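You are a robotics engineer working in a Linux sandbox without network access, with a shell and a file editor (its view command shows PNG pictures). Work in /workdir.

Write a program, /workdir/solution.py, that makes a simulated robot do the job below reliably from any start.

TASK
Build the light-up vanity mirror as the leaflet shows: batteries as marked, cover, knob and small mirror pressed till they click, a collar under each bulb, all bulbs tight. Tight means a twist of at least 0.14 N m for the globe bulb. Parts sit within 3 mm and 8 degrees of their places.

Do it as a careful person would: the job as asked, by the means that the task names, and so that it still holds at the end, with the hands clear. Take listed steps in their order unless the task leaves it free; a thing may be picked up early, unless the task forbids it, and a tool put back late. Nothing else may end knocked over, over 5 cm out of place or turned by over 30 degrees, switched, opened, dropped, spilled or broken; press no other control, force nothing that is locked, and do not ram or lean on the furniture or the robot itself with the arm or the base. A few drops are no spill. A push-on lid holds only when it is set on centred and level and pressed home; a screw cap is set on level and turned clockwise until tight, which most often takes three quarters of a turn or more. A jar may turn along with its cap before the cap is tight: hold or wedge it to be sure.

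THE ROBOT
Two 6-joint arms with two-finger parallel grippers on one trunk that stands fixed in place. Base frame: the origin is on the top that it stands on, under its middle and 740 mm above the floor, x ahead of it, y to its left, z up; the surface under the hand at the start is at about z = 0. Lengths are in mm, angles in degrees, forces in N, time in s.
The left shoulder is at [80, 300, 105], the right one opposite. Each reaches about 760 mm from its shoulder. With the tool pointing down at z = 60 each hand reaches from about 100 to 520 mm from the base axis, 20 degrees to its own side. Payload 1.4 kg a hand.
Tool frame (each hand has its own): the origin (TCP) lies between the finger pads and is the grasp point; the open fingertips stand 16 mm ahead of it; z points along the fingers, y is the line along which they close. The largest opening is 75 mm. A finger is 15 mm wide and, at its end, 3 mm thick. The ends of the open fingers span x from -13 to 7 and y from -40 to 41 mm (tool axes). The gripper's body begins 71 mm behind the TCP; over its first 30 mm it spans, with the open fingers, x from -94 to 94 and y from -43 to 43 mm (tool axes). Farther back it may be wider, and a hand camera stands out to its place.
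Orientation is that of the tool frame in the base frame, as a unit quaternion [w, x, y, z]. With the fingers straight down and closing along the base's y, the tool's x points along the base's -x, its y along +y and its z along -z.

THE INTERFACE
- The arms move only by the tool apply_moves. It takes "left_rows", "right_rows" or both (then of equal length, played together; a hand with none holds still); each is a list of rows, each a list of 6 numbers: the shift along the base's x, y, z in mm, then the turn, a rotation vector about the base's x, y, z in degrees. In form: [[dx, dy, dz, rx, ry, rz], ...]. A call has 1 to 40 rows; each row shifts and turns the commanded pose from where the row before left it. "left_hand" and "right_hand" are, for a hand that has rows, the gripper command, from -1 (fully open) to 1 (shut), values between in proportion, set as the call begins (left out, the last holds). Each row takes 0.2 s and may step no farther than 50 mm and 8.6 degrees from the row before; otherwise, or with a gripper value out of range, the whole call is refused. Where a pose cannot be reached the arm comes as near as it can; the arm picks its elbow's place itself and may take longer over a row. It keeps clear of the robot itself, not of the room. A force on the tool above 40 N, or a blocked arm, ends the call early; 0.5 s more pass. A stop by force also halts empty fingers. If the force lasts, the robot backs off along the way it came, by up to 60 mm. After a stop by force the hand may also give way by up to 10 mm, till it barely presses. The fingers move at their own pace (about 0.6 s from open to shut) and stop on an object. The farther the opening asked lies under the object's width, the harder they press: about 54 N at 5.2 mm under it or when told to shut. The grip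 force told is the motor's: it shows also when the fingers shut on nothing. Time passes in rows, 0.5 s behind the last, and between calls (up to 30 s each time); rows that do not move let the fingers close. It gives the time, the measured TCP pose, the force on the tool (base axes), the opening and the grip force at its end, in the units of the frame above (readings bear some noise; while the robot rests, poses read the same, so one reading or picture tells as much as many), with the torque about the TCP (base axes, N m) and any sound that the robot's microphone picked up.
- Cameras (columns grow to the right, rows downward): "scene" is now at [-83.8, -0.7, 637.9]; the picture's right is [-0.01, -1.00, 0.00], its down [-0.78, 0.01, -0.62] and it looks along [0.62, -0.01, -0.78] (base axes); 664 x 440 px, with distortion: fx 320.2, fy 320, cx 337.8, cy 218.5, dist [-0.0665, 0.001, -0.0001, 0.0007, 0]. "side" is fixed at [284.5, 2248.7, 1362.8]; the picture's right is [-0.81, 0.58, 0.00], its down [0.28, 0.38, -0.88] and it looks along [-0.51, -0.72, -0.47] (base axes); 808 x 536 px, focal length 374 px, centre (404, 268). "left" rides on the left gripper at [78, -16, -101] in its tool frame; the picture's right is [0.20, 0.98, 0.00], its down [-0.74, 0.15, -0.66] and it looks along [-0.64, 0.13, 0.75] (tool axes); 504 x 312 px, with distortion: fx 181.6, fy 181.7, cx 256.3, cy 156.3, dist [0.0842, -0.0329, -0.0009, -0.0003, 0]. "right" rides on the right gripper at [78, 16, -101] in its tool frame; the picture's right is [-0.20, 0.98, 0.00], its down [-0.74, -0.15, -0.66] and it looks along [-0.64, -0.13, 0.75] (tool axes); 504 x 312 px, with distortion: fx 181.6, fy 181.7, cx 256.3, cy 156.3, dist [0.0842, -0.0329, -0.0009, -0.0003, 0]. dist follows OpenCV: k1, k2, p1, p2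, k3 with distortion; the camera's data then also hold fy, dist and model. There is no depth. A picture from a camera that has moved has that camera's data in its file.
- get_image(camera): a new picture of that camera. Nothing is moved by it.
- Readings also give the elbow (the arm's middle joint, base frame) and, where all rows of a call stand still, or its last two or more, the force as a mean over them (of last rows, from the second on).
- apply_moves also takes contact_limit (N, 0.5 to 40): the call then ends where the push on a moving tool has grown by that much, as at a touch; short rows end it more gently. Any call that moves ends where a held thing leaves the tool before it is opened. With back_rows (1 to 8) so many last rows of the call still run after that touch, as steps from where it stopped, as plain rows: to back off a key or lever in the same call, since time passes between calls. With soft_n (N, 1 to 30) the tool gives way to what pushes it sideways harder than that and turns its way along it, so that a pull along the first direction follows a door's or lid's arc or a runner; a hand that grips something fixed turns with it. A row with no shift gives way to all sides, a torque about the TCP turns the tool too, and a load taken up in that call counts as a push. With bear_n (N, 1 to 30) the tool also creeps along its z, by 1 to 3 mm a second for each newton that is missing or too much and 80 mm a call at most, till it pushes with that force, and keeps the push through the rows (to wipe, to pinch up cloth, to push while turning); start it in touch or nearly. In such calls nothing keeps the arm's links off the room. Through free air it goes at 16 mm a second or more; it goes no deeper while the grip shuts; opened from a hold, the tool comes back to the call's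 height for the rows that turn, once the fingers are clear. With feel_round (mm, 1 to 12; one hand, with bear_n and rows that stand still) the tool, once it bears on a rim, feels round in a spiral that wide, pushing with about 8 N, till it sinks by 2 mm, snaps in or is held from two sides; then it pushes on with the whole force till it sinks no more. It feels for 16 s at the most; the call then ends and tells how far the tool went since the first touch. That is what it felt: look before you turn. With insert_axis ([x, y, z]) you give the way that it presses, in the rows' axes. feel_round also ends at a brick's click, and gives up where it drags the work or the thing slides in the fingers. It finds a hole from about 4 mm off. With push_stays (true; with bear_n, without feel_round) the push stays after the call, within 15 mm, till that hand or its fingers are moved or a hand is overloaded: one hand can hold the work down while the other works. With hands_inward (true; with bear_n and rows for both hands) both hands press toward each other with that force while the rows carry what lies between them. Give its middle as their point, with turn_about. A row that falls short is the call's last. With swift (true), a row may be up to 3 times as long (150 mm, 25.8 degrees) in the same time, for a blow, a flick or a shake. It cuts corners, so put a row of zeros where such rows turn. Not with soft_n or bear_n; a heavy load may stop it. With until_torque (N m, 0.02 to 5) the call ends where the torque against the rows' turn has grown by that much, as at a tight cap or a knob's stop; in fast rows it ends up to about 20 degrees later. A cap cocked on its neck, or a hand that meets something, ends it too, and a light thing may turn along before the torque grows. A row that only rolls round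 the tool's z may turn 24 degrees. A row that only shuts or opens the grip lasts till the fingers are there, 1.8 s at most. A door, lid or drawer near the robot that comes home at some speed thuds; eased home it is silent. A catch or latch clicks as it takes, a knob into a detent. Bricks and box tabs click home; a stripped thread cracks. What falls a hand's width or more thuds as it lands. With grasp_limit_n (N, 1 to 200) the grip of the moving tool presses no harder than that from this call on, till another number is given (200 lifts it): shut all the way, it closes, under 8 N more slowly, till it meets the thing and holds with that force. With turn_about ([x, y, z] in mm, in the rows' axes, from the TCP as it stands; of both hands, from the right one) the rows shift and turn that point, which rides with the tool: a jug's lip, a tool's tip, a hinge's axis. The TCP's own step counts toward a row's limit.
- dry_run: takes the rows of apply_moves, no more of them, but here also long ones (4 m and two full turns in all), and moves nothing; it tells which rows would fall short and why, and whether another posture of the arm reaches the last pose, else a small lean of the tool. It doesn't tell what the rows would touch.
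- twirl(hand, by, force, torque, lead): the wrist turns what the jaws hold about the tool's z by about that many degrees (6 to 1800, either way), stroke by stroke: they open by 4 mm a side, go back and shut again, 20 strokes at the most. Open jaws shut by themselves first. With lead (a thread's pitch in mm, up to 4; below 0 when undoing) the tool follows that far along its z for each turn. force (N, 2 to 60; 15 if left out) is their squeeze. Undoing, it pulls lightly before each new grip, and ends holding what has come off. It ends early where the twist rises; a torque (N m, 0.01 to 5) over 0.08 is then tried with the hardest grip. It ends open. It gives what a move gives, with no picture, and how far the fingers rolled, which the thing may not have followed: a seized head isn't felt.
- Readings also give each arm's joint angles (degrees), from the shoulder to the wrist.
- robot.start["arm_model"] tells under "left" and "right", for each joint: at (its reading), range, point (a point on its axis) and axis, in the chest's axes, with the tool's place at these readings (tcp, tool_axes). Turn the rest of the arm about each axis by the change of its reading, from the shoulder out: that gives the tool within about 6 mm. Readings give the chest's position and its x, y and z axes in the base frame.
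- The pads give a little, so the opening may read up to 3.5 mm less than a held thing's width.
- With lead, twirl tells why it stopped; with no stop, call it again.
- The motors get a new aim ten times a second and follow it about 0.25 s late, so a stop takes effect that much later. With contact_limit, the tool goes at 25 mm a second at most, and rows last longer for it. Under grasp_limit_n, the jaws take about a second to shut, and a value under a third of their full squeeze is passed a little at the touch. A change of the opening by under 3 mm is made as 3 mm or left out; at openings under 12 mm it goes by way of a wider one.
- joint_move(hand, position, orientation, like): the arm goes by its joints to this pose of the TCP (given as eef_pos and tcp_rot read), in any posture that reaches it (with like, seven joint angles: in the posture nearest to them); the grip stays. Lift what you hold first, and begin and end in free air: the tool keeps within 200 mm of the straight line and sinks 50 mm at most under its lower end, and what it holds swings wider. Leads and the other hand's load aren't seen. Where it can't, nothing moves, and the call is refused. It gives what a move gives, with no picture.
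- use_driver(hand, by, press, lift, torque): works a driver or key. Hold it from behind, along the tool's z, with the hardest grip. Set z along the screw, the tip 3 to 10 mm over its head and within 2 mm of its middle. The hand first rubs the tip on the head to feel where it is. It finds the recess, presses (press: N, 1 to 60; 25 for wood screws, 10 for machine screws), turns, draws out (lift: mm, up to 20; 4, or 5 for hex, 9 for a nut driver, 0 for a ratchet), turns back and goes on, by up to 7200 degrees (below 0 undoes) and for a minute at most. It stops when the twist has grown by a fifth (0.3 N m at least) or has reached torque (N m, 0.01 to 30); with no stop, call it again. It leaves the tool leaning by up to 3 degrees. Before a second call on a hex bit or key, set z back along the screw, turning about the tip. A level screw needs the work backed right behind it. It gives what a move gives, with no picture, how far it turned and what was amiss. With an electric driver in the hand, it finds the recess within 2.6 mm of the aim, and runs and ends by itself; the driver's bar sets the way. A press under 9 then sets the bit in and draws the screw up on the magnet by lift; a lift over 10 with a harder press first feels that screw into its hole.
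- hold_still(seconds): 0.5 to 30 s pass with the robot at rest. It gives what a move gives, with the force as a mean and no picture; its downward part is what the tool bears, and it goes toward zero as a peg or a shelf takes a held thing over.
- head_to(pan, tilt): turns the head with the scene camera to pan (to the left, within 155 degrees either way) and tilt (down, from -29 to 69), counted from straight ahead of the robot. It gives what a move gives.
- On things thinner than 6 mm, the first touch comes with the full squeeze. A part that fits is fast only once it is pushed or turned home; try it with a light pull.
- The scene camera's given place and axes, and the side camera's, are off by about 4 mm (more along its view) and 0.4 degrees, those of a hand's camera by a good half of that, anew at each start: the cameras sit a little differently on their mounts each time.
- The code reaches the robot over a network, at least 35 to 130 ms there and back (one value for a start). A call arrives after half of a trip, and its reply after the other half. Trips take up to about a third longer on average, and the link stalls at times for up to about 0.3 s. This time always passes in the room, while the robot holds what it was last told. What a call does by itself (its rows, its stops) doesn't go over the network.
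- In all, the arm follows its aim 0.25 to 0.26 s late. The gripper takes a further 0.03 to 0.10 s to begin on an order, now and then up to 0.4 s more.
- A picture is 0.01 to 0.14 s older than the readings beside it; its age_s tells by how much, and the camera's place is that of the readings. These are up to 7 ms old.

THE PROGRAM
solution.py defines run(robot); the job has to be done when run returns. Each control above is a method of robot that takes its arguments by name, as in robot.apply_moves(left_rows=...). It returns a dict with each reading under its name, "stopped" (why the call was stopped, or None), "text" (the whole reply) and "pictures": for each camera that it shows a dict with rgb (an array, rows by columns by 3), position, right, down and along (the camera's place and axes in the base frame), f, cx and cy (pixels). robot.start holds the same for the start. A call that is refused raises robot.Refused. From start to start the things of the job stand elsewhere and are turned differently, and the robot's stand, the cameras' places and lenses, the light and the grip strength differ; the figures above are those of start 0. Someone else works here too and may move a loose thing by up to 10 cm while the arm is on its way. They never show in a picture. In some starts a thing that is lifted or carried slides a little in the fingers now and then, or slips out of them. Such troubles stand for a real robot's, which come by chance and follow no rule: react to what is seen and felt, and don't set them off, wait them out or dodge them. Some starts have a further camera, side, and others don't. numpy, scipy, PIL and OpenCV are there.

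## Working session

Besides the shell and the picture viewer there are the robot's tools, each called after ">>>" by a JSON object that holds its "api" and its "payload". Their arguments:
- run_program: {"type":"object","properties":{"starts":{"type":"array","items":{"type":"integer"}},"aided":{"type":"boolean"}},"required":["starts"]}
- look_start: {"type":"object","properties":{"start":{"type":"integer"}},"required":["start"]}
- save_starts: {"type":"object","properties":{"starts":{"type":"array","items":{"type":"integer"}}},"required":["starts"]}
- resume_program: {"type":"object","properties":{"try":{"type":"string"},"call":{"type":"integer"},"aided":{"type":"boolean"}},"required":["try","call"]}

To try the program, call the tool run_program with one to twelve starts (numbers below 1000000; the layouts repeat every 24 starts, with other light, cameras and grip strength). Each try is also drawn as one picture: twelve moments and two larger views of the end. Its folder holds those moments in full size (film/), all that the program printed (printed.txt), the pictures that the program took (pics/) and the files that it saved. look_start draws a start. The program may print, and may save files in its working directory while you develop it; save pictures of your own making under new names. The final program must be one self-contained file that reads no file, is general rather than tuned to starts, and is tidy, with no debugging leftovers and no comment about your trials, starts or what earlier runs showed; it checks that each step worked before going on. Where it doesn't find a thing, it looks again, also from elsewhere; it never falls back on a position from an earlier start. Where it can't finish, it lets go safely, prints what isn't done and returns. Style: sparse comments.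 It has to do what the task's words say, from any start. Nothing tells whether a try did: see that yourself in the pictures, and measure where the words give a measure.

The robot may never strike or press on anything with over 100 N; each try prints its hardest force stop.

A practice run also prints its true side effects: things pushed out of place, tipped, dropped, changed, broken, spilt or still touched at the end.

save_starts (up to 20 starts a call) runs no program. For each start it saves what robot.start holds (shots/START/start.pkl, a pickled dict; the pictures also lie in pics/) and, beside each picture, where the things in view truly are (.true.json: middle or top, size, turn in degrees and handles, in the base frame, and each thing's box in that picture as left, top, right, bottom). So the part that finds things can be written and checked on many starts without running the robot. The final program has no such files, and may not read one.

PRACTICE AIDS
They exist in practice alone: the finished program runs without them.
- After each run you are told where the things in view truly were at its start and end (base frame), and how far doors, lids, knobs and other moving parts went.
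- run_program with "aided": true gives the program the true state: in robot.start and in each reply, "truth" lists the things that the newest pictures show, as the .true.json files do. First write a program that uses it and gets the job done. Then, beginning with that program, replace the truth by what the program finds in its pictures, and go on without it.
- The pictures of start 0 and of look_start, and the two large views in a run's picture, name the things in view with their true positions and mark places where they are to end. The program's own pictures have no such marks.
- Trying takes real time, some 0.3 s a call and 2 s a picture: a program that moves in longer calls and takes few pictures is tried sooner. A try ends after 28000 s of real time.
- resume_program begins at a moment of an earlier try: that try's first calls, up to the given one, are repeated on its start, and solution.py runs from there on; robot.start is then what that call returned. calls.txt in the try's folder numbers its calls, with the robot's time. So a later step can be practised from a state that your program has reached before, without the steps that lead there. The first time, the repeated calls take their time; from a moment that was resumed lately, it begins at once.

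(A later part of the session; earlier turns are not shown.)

```bash
cd /workdir && d=$(ls -d runs/* | tail -1); cat $d/log.txt | tail -n +18 | sed 's/array//; s/  */ /g' | cut -c1-200
```

```text
 go 6 [-101.5 33.1 58.2 -90.4 0.5] [0.8, -1.6, -0.7]
 go 2.5 [-101.7 31.8 52.6 -90.3 0.1] [1.4, -1.4, 7.0]
 sight [-102.2 31.9 52.3] (([-103., 34., 53.]), 90.0, 2) 39/74 0.77 deeper -0.8 tilt 0.1
 go 4 [-103.3 35.8 55.8 -90.4 0.8] [-1.3, 0.6, -2.5]
 go 6 [-100.8 31.3 57.8 -90.1 0.3] [-2.4, 1.8, -1.2]
 go 6 [-100.6 31.8 59.2 -90.4 0.3] [-0.9, 1.5, -1.4]
 go 6 [-100.3 30.4 58.9 -90. 0.1] [0.4, -1.1, -0.2]
 go 6 [-101.5 33.4 59.7 -90.4 0.6] [2.3, -3.3, -0.3]
 go 2.5 [-101.3 31.1 49.5 -90.2 0.3] [0.7, -2.7, 4.0]
 sight [-101. 30.7 50.1] (([-101., 33., 51.]), 90.0, 2) 34/73 0.77 deeper -1.7 tilt 1.3
 go 4 [-101.4 32.8 56.8 -90.1 1.6] [-0.2, 0.8, -2.8]
 go 6 [-99.9 29.8 56. -90.1 0.5] [1.1, -3.8, 0.9]
 go 6 [-101. 32.3 57.9 -90. 0.8] [1.8, -3.2, -1.0]
 go 6 [-99.7 30.8 57.1 -90.3 0.4] [1.2, -2.5, 0.8]
 go 6 [-100.7 30.5 56.9 -89.9 0.3] [1.0, -0.8, -1.2]
 go 2.5 [-100. 30.6 46.5 -90.1 0.1] [0.6, -0.2, 1.0]
 insert True
 go 3 [-100.9 30.9 45.4 -90. 0.3] [2.1, 0.6, 5.6]
 push 8 [-100.7 31.3 44.7 -89.9 0.3] [1.7, 1.6, 7.5]
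 push 15 [-101.6 30.7 44.6 -90.1 0.3] [-0.1, 1.1, 13.9]
 push 22 [-100.9 30.6 44.7 -90.1 0.2] [0.5, 1.5, 21.5]
 sight [-100.4 31.4 43.9] (([-101., 32., 42.]), 90.0, 2) 40/76 0.78 deeper -5.1 tilt 0.6
 grip [(37.7, 0.1)]
 left at (([-100., 32., 42.]), 90.0, 0) frame [329.6 18.5 -0.3] [330.6 18.2]
 grip [(0.0, 43.7)]
 tip push 0 5 66.94115630073507 [-0.4, 1.7, 2.5]
 tip push 0 10 66.81372374208934 [-0.7, 0.9, 8.3]
 tip push 0 15 66.65900036770381 [-1.5, 2.7, 12.7]
 call 215 apply_moves None {'heard': 'snap'}
 tip push 0 20 65.4032355001045 [-0.8, 2.1, 17.0]
(([-100., 32., 40.]), 90.0, 0)
== collar left 3.491895118442717 tool tilt 1.0777280686381747 0.0
 grip [(63.5, 0.0)]
 grip [(42.3, 6.4)]
 grip [(41.8, 41.3)]
 opening 41.8 guess [-2. 0. -1.3 0.1 -0.3 0. ] fit [-1.8 0.5 -1.7 0.4 0.6 0. ]
 sight [-47.5 137.6 78.6] (([-48., 137., 79.]), -149.0, 0) 82/107 0.87 deeper 0.0 tilt 0.6
 go 6 [-46. 138.1 63.1 -60.1 0.2] [0.6, -0.8, 0.8]
 sight [-46.3 137.9 60. ] (([-47., 138., 60.]), -150.0, 3) 80/102 0.81 deeper 0.0 tilt 3.5
 go 6 [-47.7 136.9 65.9 -60.3 0.1] [-2.3, 1.5, -1.6]
 go 6 [-45.8 137.2 63.9 -60.1 0.2] [0.1, -1.4, 0.3]
 go 6 [-47.1 139.9 64.6 -59.9 0.8] [-0.6, 0.6, -1.3]
 go 2.5 [-47.6 138.7 59. -60.1 0.6] [2.0, -1.0, 7.5]
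 sight [-47.1 138.9 59.2] (([-48., 139., 59.]), -150.0, 1) 77/100 0.82 deeper 0.0 tilt 0.6
 go 4 [-49.7 141.6 63.2 -60. 1.5] [-0.5, 0.6, -2.1]
 go 6 [-46.9 137. 63.9 -60.1 0.5] [0.3, 0.3, -1.4]
 go 6 [-45.6 137.1 63.9 -60. 0.2] [2.0, -0.9, 0.4]
 go 6 [-45.6 137.7 63.9 -59.9 0.2] [1.6, -1.7, 0.0]
 go 2.5 [-46.6 137.8 58.8 -60.1 0.3] [2.8, -0.6, 7.0]
 sight [-47.1 137.9 59.2] (([-48., 138., 59.]), -150.0, 1) 76/98 0.74 deeper 0.3 tilt 0.9
 go 4 [-49.6 138.9 63.9 -60.2 1.7] [-0.6, 0.3, -1.8]
 go 6 [-45.8 137.4 63.2 -60. 0.4] [4.2, -3.1, 1.6]
 go 6 [-45.4 139.4 64.6 -59.9 0.7] [0.2, 0.0, -1.6]
 go 6 [-46.2 136.1 63.4 -60.7 0.4] [2.3, -0.3, 1.0]
 go 6 [-47. 138.1 63.9 -60.3 0.7] [-0.6, -0.9, -1.9]
 go 2.5 [-47.5 137.9 58.8 -60.1 0.6] [2.9, -1.3, 6.9]
 sight [-47.4 137.4 58.5] (([-48., 138., 59.]), -150.0, 0) 77/96 0.81 deeper 0.5 tilt 0.3
 go 4 [-50.2 139.4 63.5 -60.2 0.7] [-0.4, 0.6, -1.6]
 go 6 [-46. 137.9 64.7 -60.1 0.1] [-3.0, 1.5, 0.3]
 go 6 [-46.4 138.4 65.4 -60. 0.2] [-2.8, 1.7, -1.4]
 go 6 [-44.9 138.5 64.5 -60.4 0.2] [-0.8, 0.3, 2.2]
 go 2.5 [-46.1 139.2 59.2 -59.8 0.2] [1.5, -0.1, 7.2]
 sight [-46.2 139.2 58.7] (([-47., 140., 59.]), -150.0, 0) 78/102 0.79 deeper -0.0 tilt 0.3
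 go 4 [-49.3 141.5 62.6 -59.9 0.7] [-0.4, -0.1, -2.2]
 go 6 [-45. 138.6 64.3 -60.1 0.2] [-2.4, 1.3, -1.0]
 go 2.5 [-46.8 138.8 59. -60.2 0.3] [1.5, -1.1, 7.2]
 sight [-46.5 139.1 59.3] (([-47., 140., 59.]), -150.0, 1) 76/100 0.82 deeper -0.4 tilt 0.4
 go 4 [-47.6 139.9 64.3 -60. 0.8] [-1.4, 0.4, -1.3]
 go 6 [-46.7 136.9 63.7 -60.4 0.2] [0.8, 0.5, 0.9]
 go 6 [-46.8 137.8 64.5 -60.1 0.4] [-2.5, 0.8, -1.6]
 go 6 [-45.1 137.3 64.1 -60. 0.1] [0.6, 0.6, 1.2]
 go 2.5 [-45.1 137.3 53.5 -60.2 0.2] [0.3, 0.2, 1.2]
 insert True
 go 3 [-45.1 137.7 39.3 -59.7 0.4] [0.2, -0.3, 3.9]
 sight [-45.4 137.5 39.3] (([-46., 138., 39.]), -150.0, 1) 75/107 0.69 deeper -0.0 tilt 0.8
 grip [(50.5, 0.1)]
 left at (([-46., 138., 39.]), -150.0, 0) frame [329.7 18.9 -0.4] [330.6 18.2]
== collar right 4.821405160494793 tool tilt 0.4576787098907394 0.0
 grip [(64.4, 0.0)]
 grip [(43.5, 6.4)]
 grip [(42.9, 41.5)]
 opening 42.9 guess [ 0.4 0. -0.2 0.3 -0.4 0.2] fit [ 1.2 -0.4 -1. 0.2 2. 0.2]
 sight [ -44.9 -135.7 74.3] (([ -47., -137., 77.]), -13.0, 1) 60/89 0.86 deeper 0.0 tilt 0.5
 go 6 [ -45.5 -136.2 63.5 -14.8 0.1] [0.7, 0.8, 0.9]
 sight [ -46.2 -136.2 63.9] (([ -48., -137., 66.]), -12.0, 2) 57/87 0.73 deeper 0.0 tilt 1.9
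 go 6 [ -46.2 -137.4 63.5 -15. 0.8] [2.4, 2.4, -0.1]
 go 6 [ -45.4 -137.6 61.9 -15. 0.2] [1.2, 2.0, 0.2]
 go 2.5 [ -44.4 -137. 52.4 -14.9 0.3] [0.7, 1.7, 0.9]
 insert True
 go 3 [ -44. -136.7 37.1 -15. 0.2] [0.7, 0.4, 2.5]
 sight [ -44.2 -136.8 38.3] (([ -45., -138., 39.]), -13.0, 0) 58/89 0.58 deeper 0.0 tilt 0.4
 grip [(51.9, 0.1)]
 left at (([ -45., -138., 39.]), -13.0, 0) frame [329.8 18.9 -0.2] [330.6 18.2]
== collar right 5.278986547622484 tool tilt 0.8268109984582828 0.0
 grip [(63.8, 0.0)]
 grip [(43.2, 8.2)]
 grip [(42.6, 41.3)]
 opening 42.6 guess [ 0.1 0. -0.2 -0.1 0. 0.2] fit [-0.8 -0.7 -0.2 0.1 0.6 0.2]
 sight [ 24.1 -137.8 78. ] (([ 24., -140., 80.]), 10.0, 1) 54/86 0.80 deeper 0.0 tilt 1.6
 go 6 [ 25.2 -137.2 62. 120.2 0.7] [0.9, 2.0, 0.2]
 sight [ 25.5 -136.9 61.9] (([ 25., -139., 63.]), 10.0, 0) 55/77 0.76 deeper 0.0 tilt 0.3
 go 6 [ 24.4 -137.8 64.5 120.2 0.6] [-0.8, -0.2, -1.5]
 go 6 [ 26.2 -137.6 62.8 119.9 0.2] [4.0, 3.3, 1.4]
 go 2.5 [ 26.4 -136.7 52.6 120.1 0.2] [-0.6, -1.2, -0.2]
 insert True
 go 3 [ 26.2 -135.4 37.2 119.9 0.2] [0.2, 0.0, 3.2]
 sight [ 26.3 -137.5 39.8] (([ 26., -138., 39.]), 10.0, 1) 57/78 0.51 deeper 0.0 tilt 0.5
 grip [(51.6, 0.0)]
 left at (([ 26., -138., 39.]), 10.0, 0) frame [329.9 19.1 -0.2] [330.6 18.2]
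== bulb left 3.469779099312974 tool tilt 4.999999999999992 4.999999999999919
 grip [(60.6, 0.1)]
 grip [(39.1, 6.7)]
 grip [(38.9, 44.1)]
 opening 38.9 guess [-1.3 0. 2. 0.1 -0.2 0. ] fit [-1.1 -0.1 3.7 -0.3 -1.7 0.1]
 sight [-46.2 137.8 102. ] (([-46., 138., 102.]), -120.0, 3) 71/106 0.61 deeper 0.0 tilt 1.0
 go 6 [-46.8 136.6 100.2 -30.1 0.6] [1.6, -1.1, 0.6]
 sight [-46.3 137.2 87.5] (([-46., 137., 87.]), -120.0, 2) 64/99 0.63 deeper 0.0 tilt 1.4
 go 6 [-46. 138. 101.2 -30.1 0.6] [1.8, -1.9, 0.7]
 go 6 [-46.3 138.3 99.6 -30.1 0.4] [2.7, -1.8, 0.5]
 go 6 [-47.5 139.3 100.4 -30. 0.8] [0.1, -0.3, -1.8]
 go 2.5 [-44.2 138.5 88.5 -30.2 0.4] [0.8, -0.2, 0.9]
 insert True
 go 3 [-44.9 138.9 87. -29.9 0.2] [2.4, -1.6, 5.2]
 push 3 [-45. 138.6 87. -30. 0.1] [-0.8, 0.1, 1.4]
 push 6 [-45.3 138. 86.7 -30. 0.1] [-0.9, 0.4, 4.3]
 sight [-45.4 138.1 74.2] (([-45., 138., 73.]), -120.0, 0) 58/91 0.51 deeper 0.0 tilt 3.6
STATE bulb call 340
 grip [(48.1, 0.0)]
 left at (([-45., 138., 73.]), -120.0, 0) frame [329.8 18.8 -0.2] [330.6 18.2]
```

```bash
cd /workdir; ls; wc -l src/*.py dev/*.py; cat src/a_geom.py src/b_arm.py
```

```text
dev
log.txt
pics
runs
shots
solution.py
src
start0
v
   138 src/a_geom.py
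   130 src/b_arm.py
   136 src/c_room.py
   199 src/d_sight.py
   120 src/e_parts.py
   113 src/e_pfind.py
   292 src/f_bench.py
    53 src/f_find.py
    62 src/g_plan.py
   123 src/h_hands.py
    26 dev/ba.py
    54 dev/base0.py
    13 dev/e1.py
    18 dev/e2.py
    39 dev/e3.py
    23 dev/e4.py
    41 dev/e5.py
    13 dev/err.py
    35 dev/err2.py
    38 dev/err3.py
    45 dev/err4.py
    57 dev/fake.py
    15 dev/geo0.py
    27 dev/kin0.py
    42 dev/lib.py
    96 dev/lib0.py
    14 dev/mont.py
    19 dev/ov.py
     8 dev/show.py
    15 dev/t1.py
    12 dev/t2.py
     9 dev/t3.py
    33 dev/t4.py
    20 dev/t5.py
    17 dev/t6.py
    38 dev/t7.py
    21 dev/t8.py
    34 dev/t9.py
    73 dev/vis0.py
    30 dev/x1.py
    53 dev/x2.py
     7 dev/x3.py
    14 dev/x4.py
    48 dev/x5.py
    17 dev/x6.py
  2430 total
import copy
import itertools

import cv2
import numpy as np
from scipy.spatial.transform import Rotation

X, Y, Z = np.eye(3)
norm = np.linalg.norm


# ---------------------------------------------------------------- geometry

def unit(v):
    return v / np.maximum(norm(v, axis=-1, keepdims=True), 1e-9)


def pose(p=(0, 0, 0), R=np.eye(3)):
    p, R = np.asarray(p, float), np.asarray(R, float)
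    T = np.zeros(np.broadcast_shapes(p.shape[:-1], R.shape[:-2]) + (4, 4))
    T[..., :3, :3], T[..., :3, 3], T[..., 3, 3] = R, p, 1
    return T


def turn(axis, degrees):
    v = np.radians(np.asarray(degrees, float))[..., None] * np.asarray(axis, float)
    R = Rotation.from_rotvec(v.reshape(-1, 3)).as_matrix()
    return pose(R=R.reshape(v.shape[:-1] + (3, 3)))


def inv(T):
    R = np.swapaxes(T[..., :3, :3], -1, -2)
    return pose(-np.einsum('...ij,...j->...i', R, T[..., :3, 3]), R)


def apply(T, points):
    return np.asarray(points, float) @ np.swapaxes(T[..., :3, :3], -1, -2) + T[..., None, :3, 3]


def gap(A, B):
    """Shift and turn (base axes) that take pose B to pose A."""
    spin = Rotation.from_matrix(A[:3, :3] @ B[:3, :3].T).as_rotvec(degrees=True)
    return np.r_[A[:3, 3] - B[:3, 3], spin]


def moved(T, step):
    return pose(T[:3, 3] + step[:3], turn(step[3:], 1)[:3, :3] @ T[:3, :3])


def raised(T, height):
    return pose(np.multiply.outer(height, Z)) @ T


def angle(a, b):
    return np.degrees(np.arccos(np.clip((unit(a) * unit(b)).sum(-1), -1, 1)))


def heading(v):
    return np.degrees(np.arctan2(v[..., 1], v[..., 0]))


def wrap(degrees):
    return (degrees + 180) % 360 - 180


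def circle(count):
    a = np.arange(count) * 2 * np.pi / count
    return np.c_[np.cos(a), np.sin(a), 0 * a]


def along(p, axis):
    """A pose at p whose z is the given axis."""
    z = unit(np.asarray(axis, float))
    y = unit(np.cross(z, X if abs(z[2]) > .9 else Z))
    return pose(p, np.c_[np.cross(y, z), y, z])


# -------------------------------------------------------------- kinematics

CHAIN = [((0, 0, 0), Z), ((20, 0, 105), Y), ((0, 0, 264), Y), ((245, 0, 60), Y),
         ((74, 0, 0), Z), ((0, 0, 0), X)]
AXES = np.array([axis for _, axis in CHAIN])
FLANGE = pose((166.3, 0, -44), [[0, 0, 1], [0, 1, 0], [-1, 0, 0]])
LOW = np.array([-145, -88, -70, -88, -88, -118.])
HIGH = np.array([145, 118, 85, 88, 88, 118.])
MASSES = [(1, 1.47, (0, 0, 132)), (2, .98, (122, 0, 30)), (3, .47, (37, 0, 0)),
          (4, .4, (40, 0, 0)), (5, .75, (71, 0, -4))]


def links(a):
    """Frames of the six joints and of the tool, in the arm's own base."""
    a = np.asarray(a, float)
    T, frames = np.eye(4), []
    for i, (offset, axis) in enumerate(CHAIN):
        T = T @ pose(offset) @ turn(axis, a[..., i])
        frames.append(T)
    return np.stack(frames + [T @ FLANGE], -3)


def forward(a):
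    return links(a)[..., 6, :, :]


def inverse(T):
    """Joint angles for tool poses; NaN where the arm is too short."""
    T = T @ inv(FLANGE)
    w = T[..., :3, 3]
    a1 = heading(w)
    M = (turn(Z, -a1) @ T)[..., :3, :3]
    pitch = np.arctan2(-M[..., 2, 0], M[..., 0, 0]) % (2 * np.pi)
    pitch = np.where(pitch > 1.25 * np.pi, pitch - 2 * np.pi, pitch)
    a5 = np.arcsin(np.clip(M[..., 1, 0], -1, 1))
    a6 = np.arctan2(-M[..., 1, 2], M[..., 1, 1])
    r = np.hypot(w[..., 0], w[..., 1]) - 20 - 74 * np.cos(pitch)
    h = w[..., 2] - 105 + 74 * np.sin(pitch)
    upper, fore = 264, np.hypot(245, 60)
    c = (r * r + h * h - upper ** 2 - fore ** 2) / (2 * upper * fore)
    bend = np.arccos(np.where(abs(c) <= 1, c, np.nan))
    a2 = np.arctan2(r, h) - np.arctan2(fore * np.sin(bend), upper + fore * np.cos(bend))
    a3 = bend - np.arctan2(245, 60)
    return np.stack([a1, *np.degrees([a2, a3, pitch - a2 - a3, a5, a6])], -1)


def jacobian(a):
    """Tool shift (mm) and turn (degrees) for a degree of each joint."""
    F = links(a)
    axes = np.einsum('kij,kj->ki', F[:6, :3, :3], AXES)
    return np.vstack([np.radians(np.cross(axes, F[6, :3, 3] - F[:6, :3, 3])).T, axes.T])


def weight_torque(a):
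    F = links(a)
    axes = np.einsum('kij,kj->ki', F[:6, :3, :3], AXES)
    torque = np.zeros(6)
    for link, mass, centre in MASSES:
        lever = apply(F[link], [centre]) - F[:link + 1, :3, 3]
        torque[:link + 1] += mass * 9.81e-3 * (np.cross(lever, -Z) * axes[:link + 1]).sum(1)
    return torque


# -------------------------------------------------------------------- arms

STIFFNESS = np.radians([80, 80, 80, 10, 10, 10])
FRICTION = np.array([.26, .22, .22, .5, .4, .4])
HOME = np.array([0, -25, 5, 70, 0, 0.])
# Joint offsets, compliance, backlash, base shift, base tilt, camera shift, camera turn.
ERROR_MEAN = np.r_[[0] * 6, [.05] * 3, [.23] * 3, [.14] * 6, 0, 0, 0, 0, -.7, [0] * 6]
ERROR_SD = np.r_[[1.5] * 6, [.022] * 3, [.05] * 3, [.045] * 6, 8, 3, 2, .25, .45, [2] * 3, [.18] * 3]


class Trouble(Exception):
    pass


class Arm:
    """One arm. Angles and poses are true ones, corrected by the estimated errors."""

    def __init__(self, robot, name, errors):
        self.robot, self.name, self.errors = robot, name, errors
        side = 1 if name == 'right' else -1
        self.signs = np.array([side, 1, 1, 1, -side, side])
        model, chest = robot.start['arm_model'][name], robot.start['chest position']
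        self.foot = pose(np.add(model['point'][0], chest) * [1, 1, 0])
        shot = robot.start['pictures'][name]
        eye = pose(shot['position'], Rotation.from_matrix(
            np.c_[shot['right'], shot['down'], shot['along']]).as_matrix())
        self.lens = [shot[k] for k in ('f', 'fy', 'cx', 'cy', 'dist')]
        self.size, self.white = shot['rgb'].shape[:2], np.full(3, 200, np.float32)
        self.home = HOME - [25 * side, 0, 0, 0, 0, 0]
        self.held, self.fix = None, np.eye(4)
        self.take(robot.start)
        self.command = self.read.copy()
        self.given_mount = inv(self.foot @ forward(self.read)) @ eye

    def take(self, reply):
        self.reply = reply
        get = lambda key: np.array(reply[f'{self.name}_{key}'], float)
        a = (get('joint angles')[[0, 1, 3, 4, 5, 6]] - [0, 0, 90, 0, 90, 0]) * self.signs
        T = pose(get('eef_pos'), Rotation.from_quat(np.roll(get('tcp_rot'), -1)).as_matrix())
        J = jacobian(a)
        self.read = a + np.linalg.solve(J.T @ J + np.eye(6), J.T @ gap(T, self.foot @ forward(a)))
        self.opening = float(get('opening'))

    def twist(self, torque, errors):
        slack = np.tanh(torque / [.33, .33, .33, .11, .11, .11])
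        return errors[:6] + errors[6:12] * torque + errors[12:18] * slack

    def base(self, errors=None):
        errors = self.errors if errors is None else errors
        return moved(self.foot, np.r_[errors[18:23], 0])

    def mount(self, errors=None):
        errors = self.errors if errors is None else errors
        return moved(self.given_mount, errors[23:29])

    def state(self):
        """Read angles and the torque that the joints carry."""
        return self.read, weight_torque(self.read + self.errors[:6]) - self.effort()

    def effort(self):
        return STIFFNESS * (self.command - self.read)

    def angles(self):
        read, torque = self.state()
        return read + self.twist(torque, self.errors)

    def tool(self, a=None):
        return self.base() @ forward(self.angles() if a is None else a)

    def camera(self, state, errors):
        a = state[0] + self.twist(state[1], errors)
        return self.base(errors) @ forward(a) @ self.mount(errors)

    def solve(self, T):
        return inverse(inv(self.base()) @ T)

    def margin(self, a):
        read = a - self.errors[:6]
        return np.nan_to_num(np.minimum(read - LOW, HIGH - read).min(-1), nan=-99)

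    def aim(self, a, lead=0, push=None):
        """The command that holds the joints at a against friction and an outer force."""
        effort = STIFFNESS * lead
        if push is not None:
            effort = effort + np.degrees(jacobian(a)[:3].T @ push) / 1000
        command = a - self.twist(weight_torque(a) - effort, self.errors) + effort / STIFFNESS
        return np.clip(command, LOW + .3, HIGH - .3)

    def send(self, commands, **options):
        rows = []
        for command in commands:
            row = gap(forward(command), forward(self.command))
            parts = int(max(norm(row[:3]) / 49.5, norm(row[3:]) / 8.5)) + 1
            rows += [(row / parts).tolist()] * parts
            self.command = command
        for i in range(0, len(rows), 40):
            self.take(self.robot.apply_moves(**{f'{self.name}_rows': rows[i:i + 40]}, **options))
            if self.reply['stopped']:
                self.command = self.read.copy()
                return False
        return True

    def glide(self, route, step=32, spin=7, push=None, rest=0, **options):
        """Pass through joint angles, slowing at the end and leading the friction."""
        route = np.vstack([self.angles(), route])
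        T = forward(route)
        sizes = [max(norm(g[:3]) / step, norm(g[3:]) / spin, abs(d).max() / spin)
                 for g, d in zip(map(gap, T[1:], T), np.diff(route, axis=0))]
        marks = np.r_[0, np.cumsum(np.maximum(sizes, 1e-6))]
        total = marks[-1]
        count = int(np.ceil(total + (2 if total > 2 else 0)))
        while True:
            speed = np.minimum(np.minimum(np.arange(count) + .8, np.arange(count, 0, -1) - .5), 2.2)
            at = np.cumsum(speed) / speed.sum() * total
            path = np.array([np.interp(at, marks, column) for column in route.T]).T
            motion = np.diff(np.vstack([route[0], path]), axis=0)
            leads = (FRICTION + .05 * abs(weight_torque(path[-1]))) * np.clip(motion / .03, -1, 1)
            commands = [self.aim(a, lead, push) for a, lead in zip(path, leads)]
            T = forward([self.command] + commands)
            if all(norm(g[:3]) < 49 and norm(g[3:]) < 8.5 for g in map(gap, T[1:], T)):
                return self.send(commands + commands[-1:] * rest, **options)
            count += 1 + count // 8

    def straight(self, T, start=None):
        start = self.tool() if start is None else start
        g = gap(T, start)
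        count = int(max(norm(g[:3]) / 12, norm(g[3:]) / 5)) + 1
        return self.solve(np.array([moved(start, g * k / count) for k in range(1, count + 1)]))
```

```bash
cd /workdir; cat src/c_room.py src/d_sight.py
```

```text
# ------------------------------------------------------- shapes and clearance

class Solid:
    """A box, or with two sizes an upright cylinder, rounded outward by pad."""

    def __init__(self, T, half, pad=0, floor=False, profile=None):
        self.T, self.half, self.pad, self.floor = T, np.array(half, float), pad, floor
        self.reach, self.profile = norm(self.half) + pad, profile

    def distance(self, points):
        p = (points - self.T[:3, 3]) @ self.T[:3, :3]
        if len(self.half) == 2:
            p = np.stack([np.hypot(p[..., 0], p[..., 1]), p[..., 2]], -1)
        q = abs(p) - self.half
        return norm(np.maximum(q, 0), axis=-1) + np.minimum(q.max(-1), 0) - self.pad

    def outline(self, eye):
        """Points, tangents and outward normals of the silhouette seen from eye."""
        e = (eye - self.T[:3, 3]) @ self.T[:3, :3]
        if not self.half.any():
            out, k = circle(36) @ along(e, e)[:3, :3].T, self.pad / norm(e)
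            rows = [(self.pad * (k * unit(e) + np.sqrt(1 - k * k) * out), np.cross(out, unit(e)), out)]
        elif len(self.half) == 2:
            rows, out = [], circle(int(self.half[0] + 14))
            corners = np.vstack([self.profile[0] * [0, 1], self.profile, self.profile[-1] * [0, 1]])
            normals = unit(np.diff(corners, axis=0)[:, ::-1] * [1, -1])
            for (r, z), (r2, z2), n, m in zip(corners[1:], corners[2:], normals, normals[1:]):
                sight = np.c_[out @ e - r, np.full(len(out), e[2] - z)]
                o = out[(sight @ n > 0) != (sight @ m > 0)]
                rows.append((r * o + z * Z, np.cross(o, Z), unit((n + m)[0] * o + (n + m)[1] * Z)))
                lean = m[0] * r - m[1] * (e[2] - z)
                for s in (1, -1) if abs(lean) < m[0] * norm(e[:2]) else ():
                    o = turn(Z, heading(e) + s * np.degrees(np.arccos(lean / m[0] / norm(e[:2]))))[:3, 0]
                    run, count = (r2 - r) * o + (z2 - z) * Z, int(abs(z2 - z) / 3) + 1
                    p = r * o + z * Z + np.outer((np.arange(count) + .5) / count, run)
                    rows.append((p, 0 * p + unit(run), 0 * p + m[0] * o + m[1] * Z))
        else:
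            rows = []
            for (i, j, k), s, t in itertools.product(((0, 1, 2), (1, 2, 0), (2, 0, 1)), (1, -1), (1, -1)):
                if (s * e[j] > self.half[j]) != (t * e[k] > self.half[k]):
                    out, run = s * np.eye(3)[j] + t * np.eye(3)[k], np.eye(3)[i]
                    p = out * self.half + np.linspace(-run, run, int(self.half[i] / 4) + 4) * (self.half[i] - 2)
                    n = unit(np.cross(run, e - out * self.half))
                    n *= np.sign(n @ out)
                    rows.append((p + self.pad * n, 0 * p + run, 0 * p + n))
        p, tangents, outward = map(np.vstack, zip(*rows))
        return apply(self.T, p), tangents @ self.T[:3, :3].T, outward @ self.T[:3, :3].T


def lathed(*profile, T=np.eye(4)):
    """A round solid from its radii and heights, bottom first."""
    profile = np.array(profile, float)
    middle = (profile[0, 1] + profile[-1, 1]) / 2
    return Solid(T @ pose(middle * Z), (profile[:, 0].max(), profile[-1, 1] - middle), profile=profile - [0, middle])


def beads(a, b, radius, count):
    return np.c_[np.linspace(a, b, count), np.full(count, radius)]


def finger_balls():
    rows = []
    for z, thick, count in ((14, 2, 3), (9, 2.6, 4), (2, 3.6, 5), (-7, 5.5, 6), (-17, 9, 6),
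                            (-29, 14, 5), (-43, 20, 4), (-58, 24, 5)):
        r, back = max(2, thick / 2), np.interp(z, [-55, -40, 16], [-94, -58, -3])
        rows.append(beads((7 - r, thick / 2, z), (back + r, thick / 2, z), r, count))
    return np.vstack(rows)


FINGER = finger_balls()
PALM = np.vstack([beads((-78, y, -80), (-8, y, -80), 17, 3) for y in (-26, 0, 26)]
                 + [beads((-44, 0, -115), (-44, 0, -165), 32, 2)])


def hand_balls(arm, opening):
    side = FINGER + [0, opening / 2, 0, 0]
    lens = arm.given_mount[:3, 3] - 20 * arm.given_mount[:3, 2]
    return np.vstack([side, side * [1, -1, 1, 1], PALM, np.r_[lens, 19]])


def carried(T, balls):
    centres = apply(T, balls[:, :3])
    return np.concatenate([centres, np.broadcast_to(balls[:, 3:], centres.shape[:-1] + (1,))], -1)


LINK_BALLS = [(1, beads((0, 0, 150), (0, 0, 264), 44, 3)), (2, beads((30, 0, 55), (245, 0, 60), 40, 5)),
              (3, beads((20, 0, 0), (74, 0, 65), 40, 2))]


def body_balls(arm, a, hand):
    F = arm.base() @ links(a)
    return np.concatenate([carried(F[..., i, :, :], b) for i, b in LINK_BALLS + [(6, hand)]], -2)


def clearance(balls, solids, table=True):
    """The least distance, for each set of balls, from the table and the solids."""
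    centres, radii = balls[..., :3], balls[..., 3]
    least = np.minimum(centres[..., 2] - radii, 45) if table else np.full(radii.shape, 45.)
    for solid in solids:
        near = ((centres - solid.T[:3, 3]) ** 2).sum(-1) < (solid.reach + radii + least) ** 2
        least[near] = np.minimum(least[near], solid.distance(centres[near]) - radii[near])
    return least.min(-1)


# ------------------------------------------------- the kit, in the frame's axes

BOARD_TOP, RACK_TOP, FRAME_TOP, SOCKET_TOP = 8, 29, 30, 50
SOCKETS = [(x, y) for x in (97, 26, -45) for y in (138, -138)]
RACK_HOLES = [(x, y) for x in (-95, -10, 75) for y in (240, -240)]
BAYS = [(-100, y) for y in (-28, 32, 92)]
PEG, SHAFT, HOLDER = (-22, -62), (-100, -115), (-100, 32)


def frame_solids(frame):
    return ([Solid(frame @ pose((0, 0, 19)), (131, 170, 11), floor=True),
             Solid(frame @ pose((26.4, 0, 30)), (94, 108, 2.3), floor=True),
             Solid(frame @ pose((*PEG, 36)), (5, 6)), Solid(frame @ pose((*SHAFT, 35)), (3, 5))]
            + [Solid(frame @ pose((-100, y, 35)), (10.5, 12, 6)) for y in (-58, 2, 62, 122)]
            + [Solid(frame @ pose((*xy, 40)), (12, 10)) for xy in SOCKETS])


def board_solids(board):
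    leaflet = board @ pose((248, 0, 140)) @ turn(Y, 36.1)
    return ([Solid(board @ pose((105, 0, 4)), (250, 440, 4), floor=True),
             Solid(leaflet @ pose((60, 0, 0)), (61, 211, 165)),
             Solid(board @ pose((880, 0, 0)), (500, 2000, 2000))]
            + [Solid(board @ pose((-10, y, 18.5)), (111, 18, 10.5)) for y in (240, -240)])


def support(board, frame, points):
    """The height of what a thing at these points would rest on."""
    b, f = abs(apply(inv(board @ pose((105, 0, 0))), points)), abs(apply(inv(frame), points))
    height = np.where((b[..., 0] < 250) & (b[..., 1] < 440), BOARD_TOP, 0.)
    return np.where((f[..., 0] < 131) & (f[..., 1] < 170), FRAME_TOP, height)


# ---------------------------------------------------------------- pictures

def sample(image, uv):
    flat = np.nan_to_num(uv, nan=-9).reshape(-1, 2).astype(np.float32)
    count = len(flat)
    grid = np.resize(flat, (count // 512 + 1, 512, 2))
    values = cv2.remap(image, grid, None, cv2.INTER_LINEAR)
    return values.reshape(-1, *image.shape[2:])[:count].reshape(uv.shape[:-1] + image.shape[2:])


class View:
    """A picture of a hand camera with its pose, and what blocks its sight."""

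    def __init__(self, arm, rgb, T):
        self.arm, self.T, self.local, self.quality = arm, T, None, (0, 0, 0)
        self.state, self.opening = arm.state(), arm.opening
        self.rgb = cv2.GaussianBlur(rgb.astype(np.float32), (0, 0), .6)
        self.depth = np.zeros(rgb.shape[:2], np.float32)
        self.depth[2:-2, 2:-2] = 5000
        self.maps = {}

    def project(self, points, T=None):
        T = self.T if T is None else T
        return self.image_of((points - T[:3, 3]) @ T[:3, :3])

    def image_of(self, p):
        fx, fy, cx, cy, (k1, k2, p1, p2, _) = self.arm.lens
        z = np.maximum(p[..., 2], 1e-3)
        x, y = p[..., 0] / z, p[..., 1] / z
        r = x * x + y * y
        g = np.where(r < 2.7, 1 + k1 * r + k2 * r * r, 9)
        uv = np.stack([fx * (x * g + 2 * p1 * x * y + p2 * (r + 2 * x * x)) + cx,
                       fy * (y * g + p1 * (r + 2 * y * y) + 2 * p2 * x * y) + cy], -1)
        return np.clip(uv, -999, 1999)

    def block(self, groups):
        """Hide what lies behind each group of balls."""
        around = circle(10)
        for balls in groups:
            p = (balls[:, :3] - self.T[:3, 3]) @ self.T[:3, :3]
            seen = (p[:, 2] > balls[:, 3]) & (p[:, 2] > .45 * norm(p, axis=1))
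            if not seen.any():
                continue
            p, radii = p[seen], balls[seen, 3]
            u = unit(np.cross(p, [.01, 1, 0]))
            rim = around[:, :1, None] * u + around[:, 1:2, None] * unit(np.cross(p, u))
            rim = p + rim * radii[:, None] * 1.1
            rim[..., 2] = np.maximum(rim[..., 2], norm(rim[..., :2], axis=-1) / 1.64)
            mask = np.zeros(self.depth.shape, np.uint8)
            hull = cv2.convexHull(self.image_of(rim).reshape(-1, 2).round().astype(np.int32))
            cv2.fillConvexPoly(mask, hull, 1)
            self.depth[mask > 0] = np.minimum(self.depth[mask > 0], norm(p, axis=1).min())

    def shows(self, points, uv=None):
        uv = self.project(points) if uv is None else uv
        column = np.clip(uv[..., 0] + .5, 0, self.depth.shape[1] - 1).astype(int)
        row = np.clip(uv[..., 1] + .5, 0, self.depth.shape[0] - 1).astype(int)
        return self.depth[row, column] > norm(points - self.T[:3, 3], axis=-1)

    def map(self, name):
        if name not in self.maps:
            self.maps[name] = COLOURS[name](*np.moveaxis(self.rgb / self.arm.white + .04, 2, 0)).astype(np.float32)
        return self.maps[name]

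    def edges(self, points, tangents, outward, colour, kind, reach):
        """Search across each point for a rise (1), a fall (-1), either (0) or a line (2)."""
        uv = self.project(points)
        t = self.project(points + .5 * tangents) - uv
        n = unit(t[:, ::-1] * [-1, 1])
        n *= np.sign(((self.project(points + .5 * outward) - uv) * n).sum(1))[:, None]
        steps = np.arange(-reach - 2, reach + 2.01, .5)
        line = uv[:, None] + steps[:, None] * n[:, None]
        values = sample(self.map(colour), line)
        rise = values[:, 5:-3] - values[:, 3:-5]
        if kind == 2:
            left, right = values[:, :-8], values[:, 8:]
            strength = values[:, 4:-4] - np.maximum(left, right) / 2 - (left + right) / 4
        else:
            strength = kind * rise if kind else norm(rise, axis=-1)
        steps = steps[4:-4]
        strength = strength * self.shows(points[:, None], line[:, 4:-4])
        inner = strength[:, 1:-1]
        crest = inner * (inner >= strength[:, :-2]) * (inner >= strength[:, 2:])
        best = (crest * np.exp(-.5 * (steps[1:-1] / reach) ** 2)).argmax(1) + 1
        a, b, c = (strength[np.arange(len(uv)), best + k] for k in (-1, 0, 1))
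        found = uv + (steps[best] + (a - c) / 4 / np.minimum(a - 2 * b + c, -1e-6))[:, None] * n
        shown = self.shows(points, uv + 1.5 * n) & self.shows(points, uv - 1.5 * n)
        return found, n, np.where(shown & (b >= a) & (b >= c), b, 0), shown


def exposure(g):
    return np.percentile(g[::4, ::4], 90)


COLOURS = {
    'light': lambda r, g, b: (r + g + b) / 3 / exposure(g),
    'tones': lambda r, g, b: np.dstack([(r + g + b) / 3, 2 * (r - g), 1.5 * (g - b)]) / exposure(g),
    'warm': lambda r, g, b: np.log(np.sqrt(r * g) / b),
    'gold': lambda r, g, b: np.clip(np.log(g / b) / .35 - .3, 0, 1),
    'pink': lambda r, g, b: np.clip((np.log(r / g) - .9 * np.log(g / b)) / .11 - .4, 0, 1),
    'blue': lambda r, g, b: np.clip(np.log(b / r) / .4 - .3, 0, 1),
    'white': lambda r, g, b: (np.clip(g / exposure(g) / .2 - 2.2, 0, 1)
                              * np.clip(2 - np.hypot(np.log(r / g), np.log(g / b)) / .12, 0, 1)),
    'slope': lambda r, g, b: np.dstack(np.gradient(cv2.GaussianBlur((r + g + b) / 3 / exposure(g), (0, 0), .7))[::-1]),
}


def hand_groups(arm, opening):
    """The hand as a few convex pieces, a little enlarged."""
    z = FINGER[:, 2]
    groups = [PALM[:9] + [0, 0, 0, 4]]
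    for flip in (1, -1):
        side = (FINGER + [0, opening / 2, 0, 2]) * [1, flip, 1, 1]
        groups += [side[z > -10], side[z < -5]]
    return groups


def finger_edges(opening):
    z, back = np.linspace(14, -22, 19), np.linspace(13, -22, 12)
    lines = [(np.c_[7 + 0 * z, np.interp(z, [-22, -10, 0, 8, 14], [11.2, 6.7, 5, 3.6, 2.4]), z], (.3, 1, 0)),
             (np.c_[np.interp(back, [-22, 0, 13], [-32.7, -17.8, -6.7]), 0 * back, back], -Y),
             (np.linspace((5, 0, 15.5), (-1, 0, 15.5), 5), -Y)]
    rows = [((p + opening / 2 * Y) * flip, unit(np.gradient(p, axis=0)) * flip, 0 * p + np.multiply(out, flip))
            for p, out in lines for flip in ([1, 1, 1], [1, -1, 1])]
    return map(np.vstack, zip(*rows))


def solve_pose(residuals, count, information, mean, scale, rounds=4):
    """Robust Gauss-Newton with a Gaussian prior; gives the values and what the data told."""
    x = np.zeros(count)
    for _ in range(rounds):
        r = residuals(x)
        J = np.array([residuals(x + .01 * e) - r for e in np.eye(count)]).T / .01
        weight = 1 / (1 + (r / scale) ** 2) / (.15 + scale ** 2)
        told = J.T @ (weight[:, None] * J)
        x = x + np.linalg.solve(told + information, information @ (mean - x) - J.T @ (weight * r))
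    return x, told, residuals(x)


# --------------------------------------------------- the frame as a landmark

def frame_lines():
    def run(a, b, outward, count):
        return np.linspace(a, b, count), np.tile(outward, (count, 1))

    holes = [(np.add((*xy, SOCKET_TOP), 7.05 * circle(14)), circle(14)) for xy in SOCKETS]
    floor = [run((x + s * 6.8, y - 8, 31), (x + s * 6.8, y + 12, 31), s * X, 4)
             for x, y in BAYS for s in (1, -1)]
    rim = ([run((x, -100, 32.3), (x, 100, 32.3), X, 24) for x in (-66.3, 119.1)]
           + [run((-60, y, 32.3), (115, y, 32.3), Y, 22) for y in (-106.4, 106.4)])
    sides = ([run((130 * s, -160, 29.3), (130 * s, 160, 29.3), s * X, 24) for s in (1, -1)]
             + [run((-120, 169 * s, 29.3), (120, 169 * s, 29.3), s * Y, 20) for s in (1, -1)])
    return [(*map(np.vstack, zip(*lines)), colour, kind, least) for lines, colour, kind, least in
            ((holes + floor, 'light', 1, .06), (rim, 'warm', 2, .03), (sides, 'light', -1, .05))]


def frame_probes():
    dark = [(*xy, 50) for xy in SOCKETS] * 3 + [(-100, y, 31) for y in range(-60, 130, 10)]
    white = ([(x, y, 30) for x in (-75, -9, 62, 122) for y in (-160, -138, -118, 118, 138, 160)]
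             + [(x, y, 30) for x in (-122, -79) for y in range(-160, 161, 20)]
             + [p for xy in SOCKETS for p in np.add((*xy, 50), 10 * circle(4))])
    grey = [(x, y, 15) for x in range(-120, 121, 30) for y in (-184, 184)]
    return np.array(dark + white + grey, float), np.repeat([-1.5, 1, -.5], [len(dark), len(white), len(grey)])


FRAME_LINES, (PROBES, PROBE_TONES) = frame_lines(), frame_probes()


def probe_scores(view, p, blur):
    """How well the frame's dark and light spots, given in camera axes, match the picture."""
    uv = view.image_of(p)
    seen = view.shows(view.T[:3, 3] + norm(p, axis=-1)[..., None] * Z, uv)
    tones = sample(np.log(cv2.GaussianBlur(view.map('light'), (0, 0), blur) + .1), uv)
    count = seen.sum(-1, keepdims=True) + 1e-6
    a, b = ((v - (v * seen).sum(-1, keepdims=True) / count) * seen for v in (tones, PROBE_TONES))
    match = (a * b).sum(-1) / np.sqrt((a * a + .01 * seen).sum(-1) * (b * b).sum(-1) + 1e-9)
    return match * np.minimum(1, count[:, 0] / 70) ** .5


def fit_frame(view, frame, guess, spread, reaches):
    """Move the view's camera, within the given covariance, onto the frame's edges."""
    information = np.linalg.inv(spread)
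    for reach in reaches:
        data, shown_count = [], 0
        for points, outward, colour, kind, least in FRAME_LINES:
            points, outward = apply(frame, points), outward @ frame[:3, :3].T
            found, n, strength, shown = view.edges(points, np.cross(outward, Z), outward, colour, kind, reach)
            if kind == -1:
                shown &= ((view.T[:3, 3] - points) * outward).sum(1) < -10
            good = shown & (strength > least)
            data.append((points[good], found[good], n[good]))
            shown_count += shown.sum()
        points, found, n = map(np.vstack, zip(*data))
        residuals = lambda x: ((view.project(points, moved(view.T, x)) - found) * n).sum(1)
        x, told, r = solve_pose(residuals, 6, information, gap(guess, view.T), reach / 7, 3)
        view.T = moved(view.T, x)
    return told, (abs(r) < .5).sum(), shown_count
```

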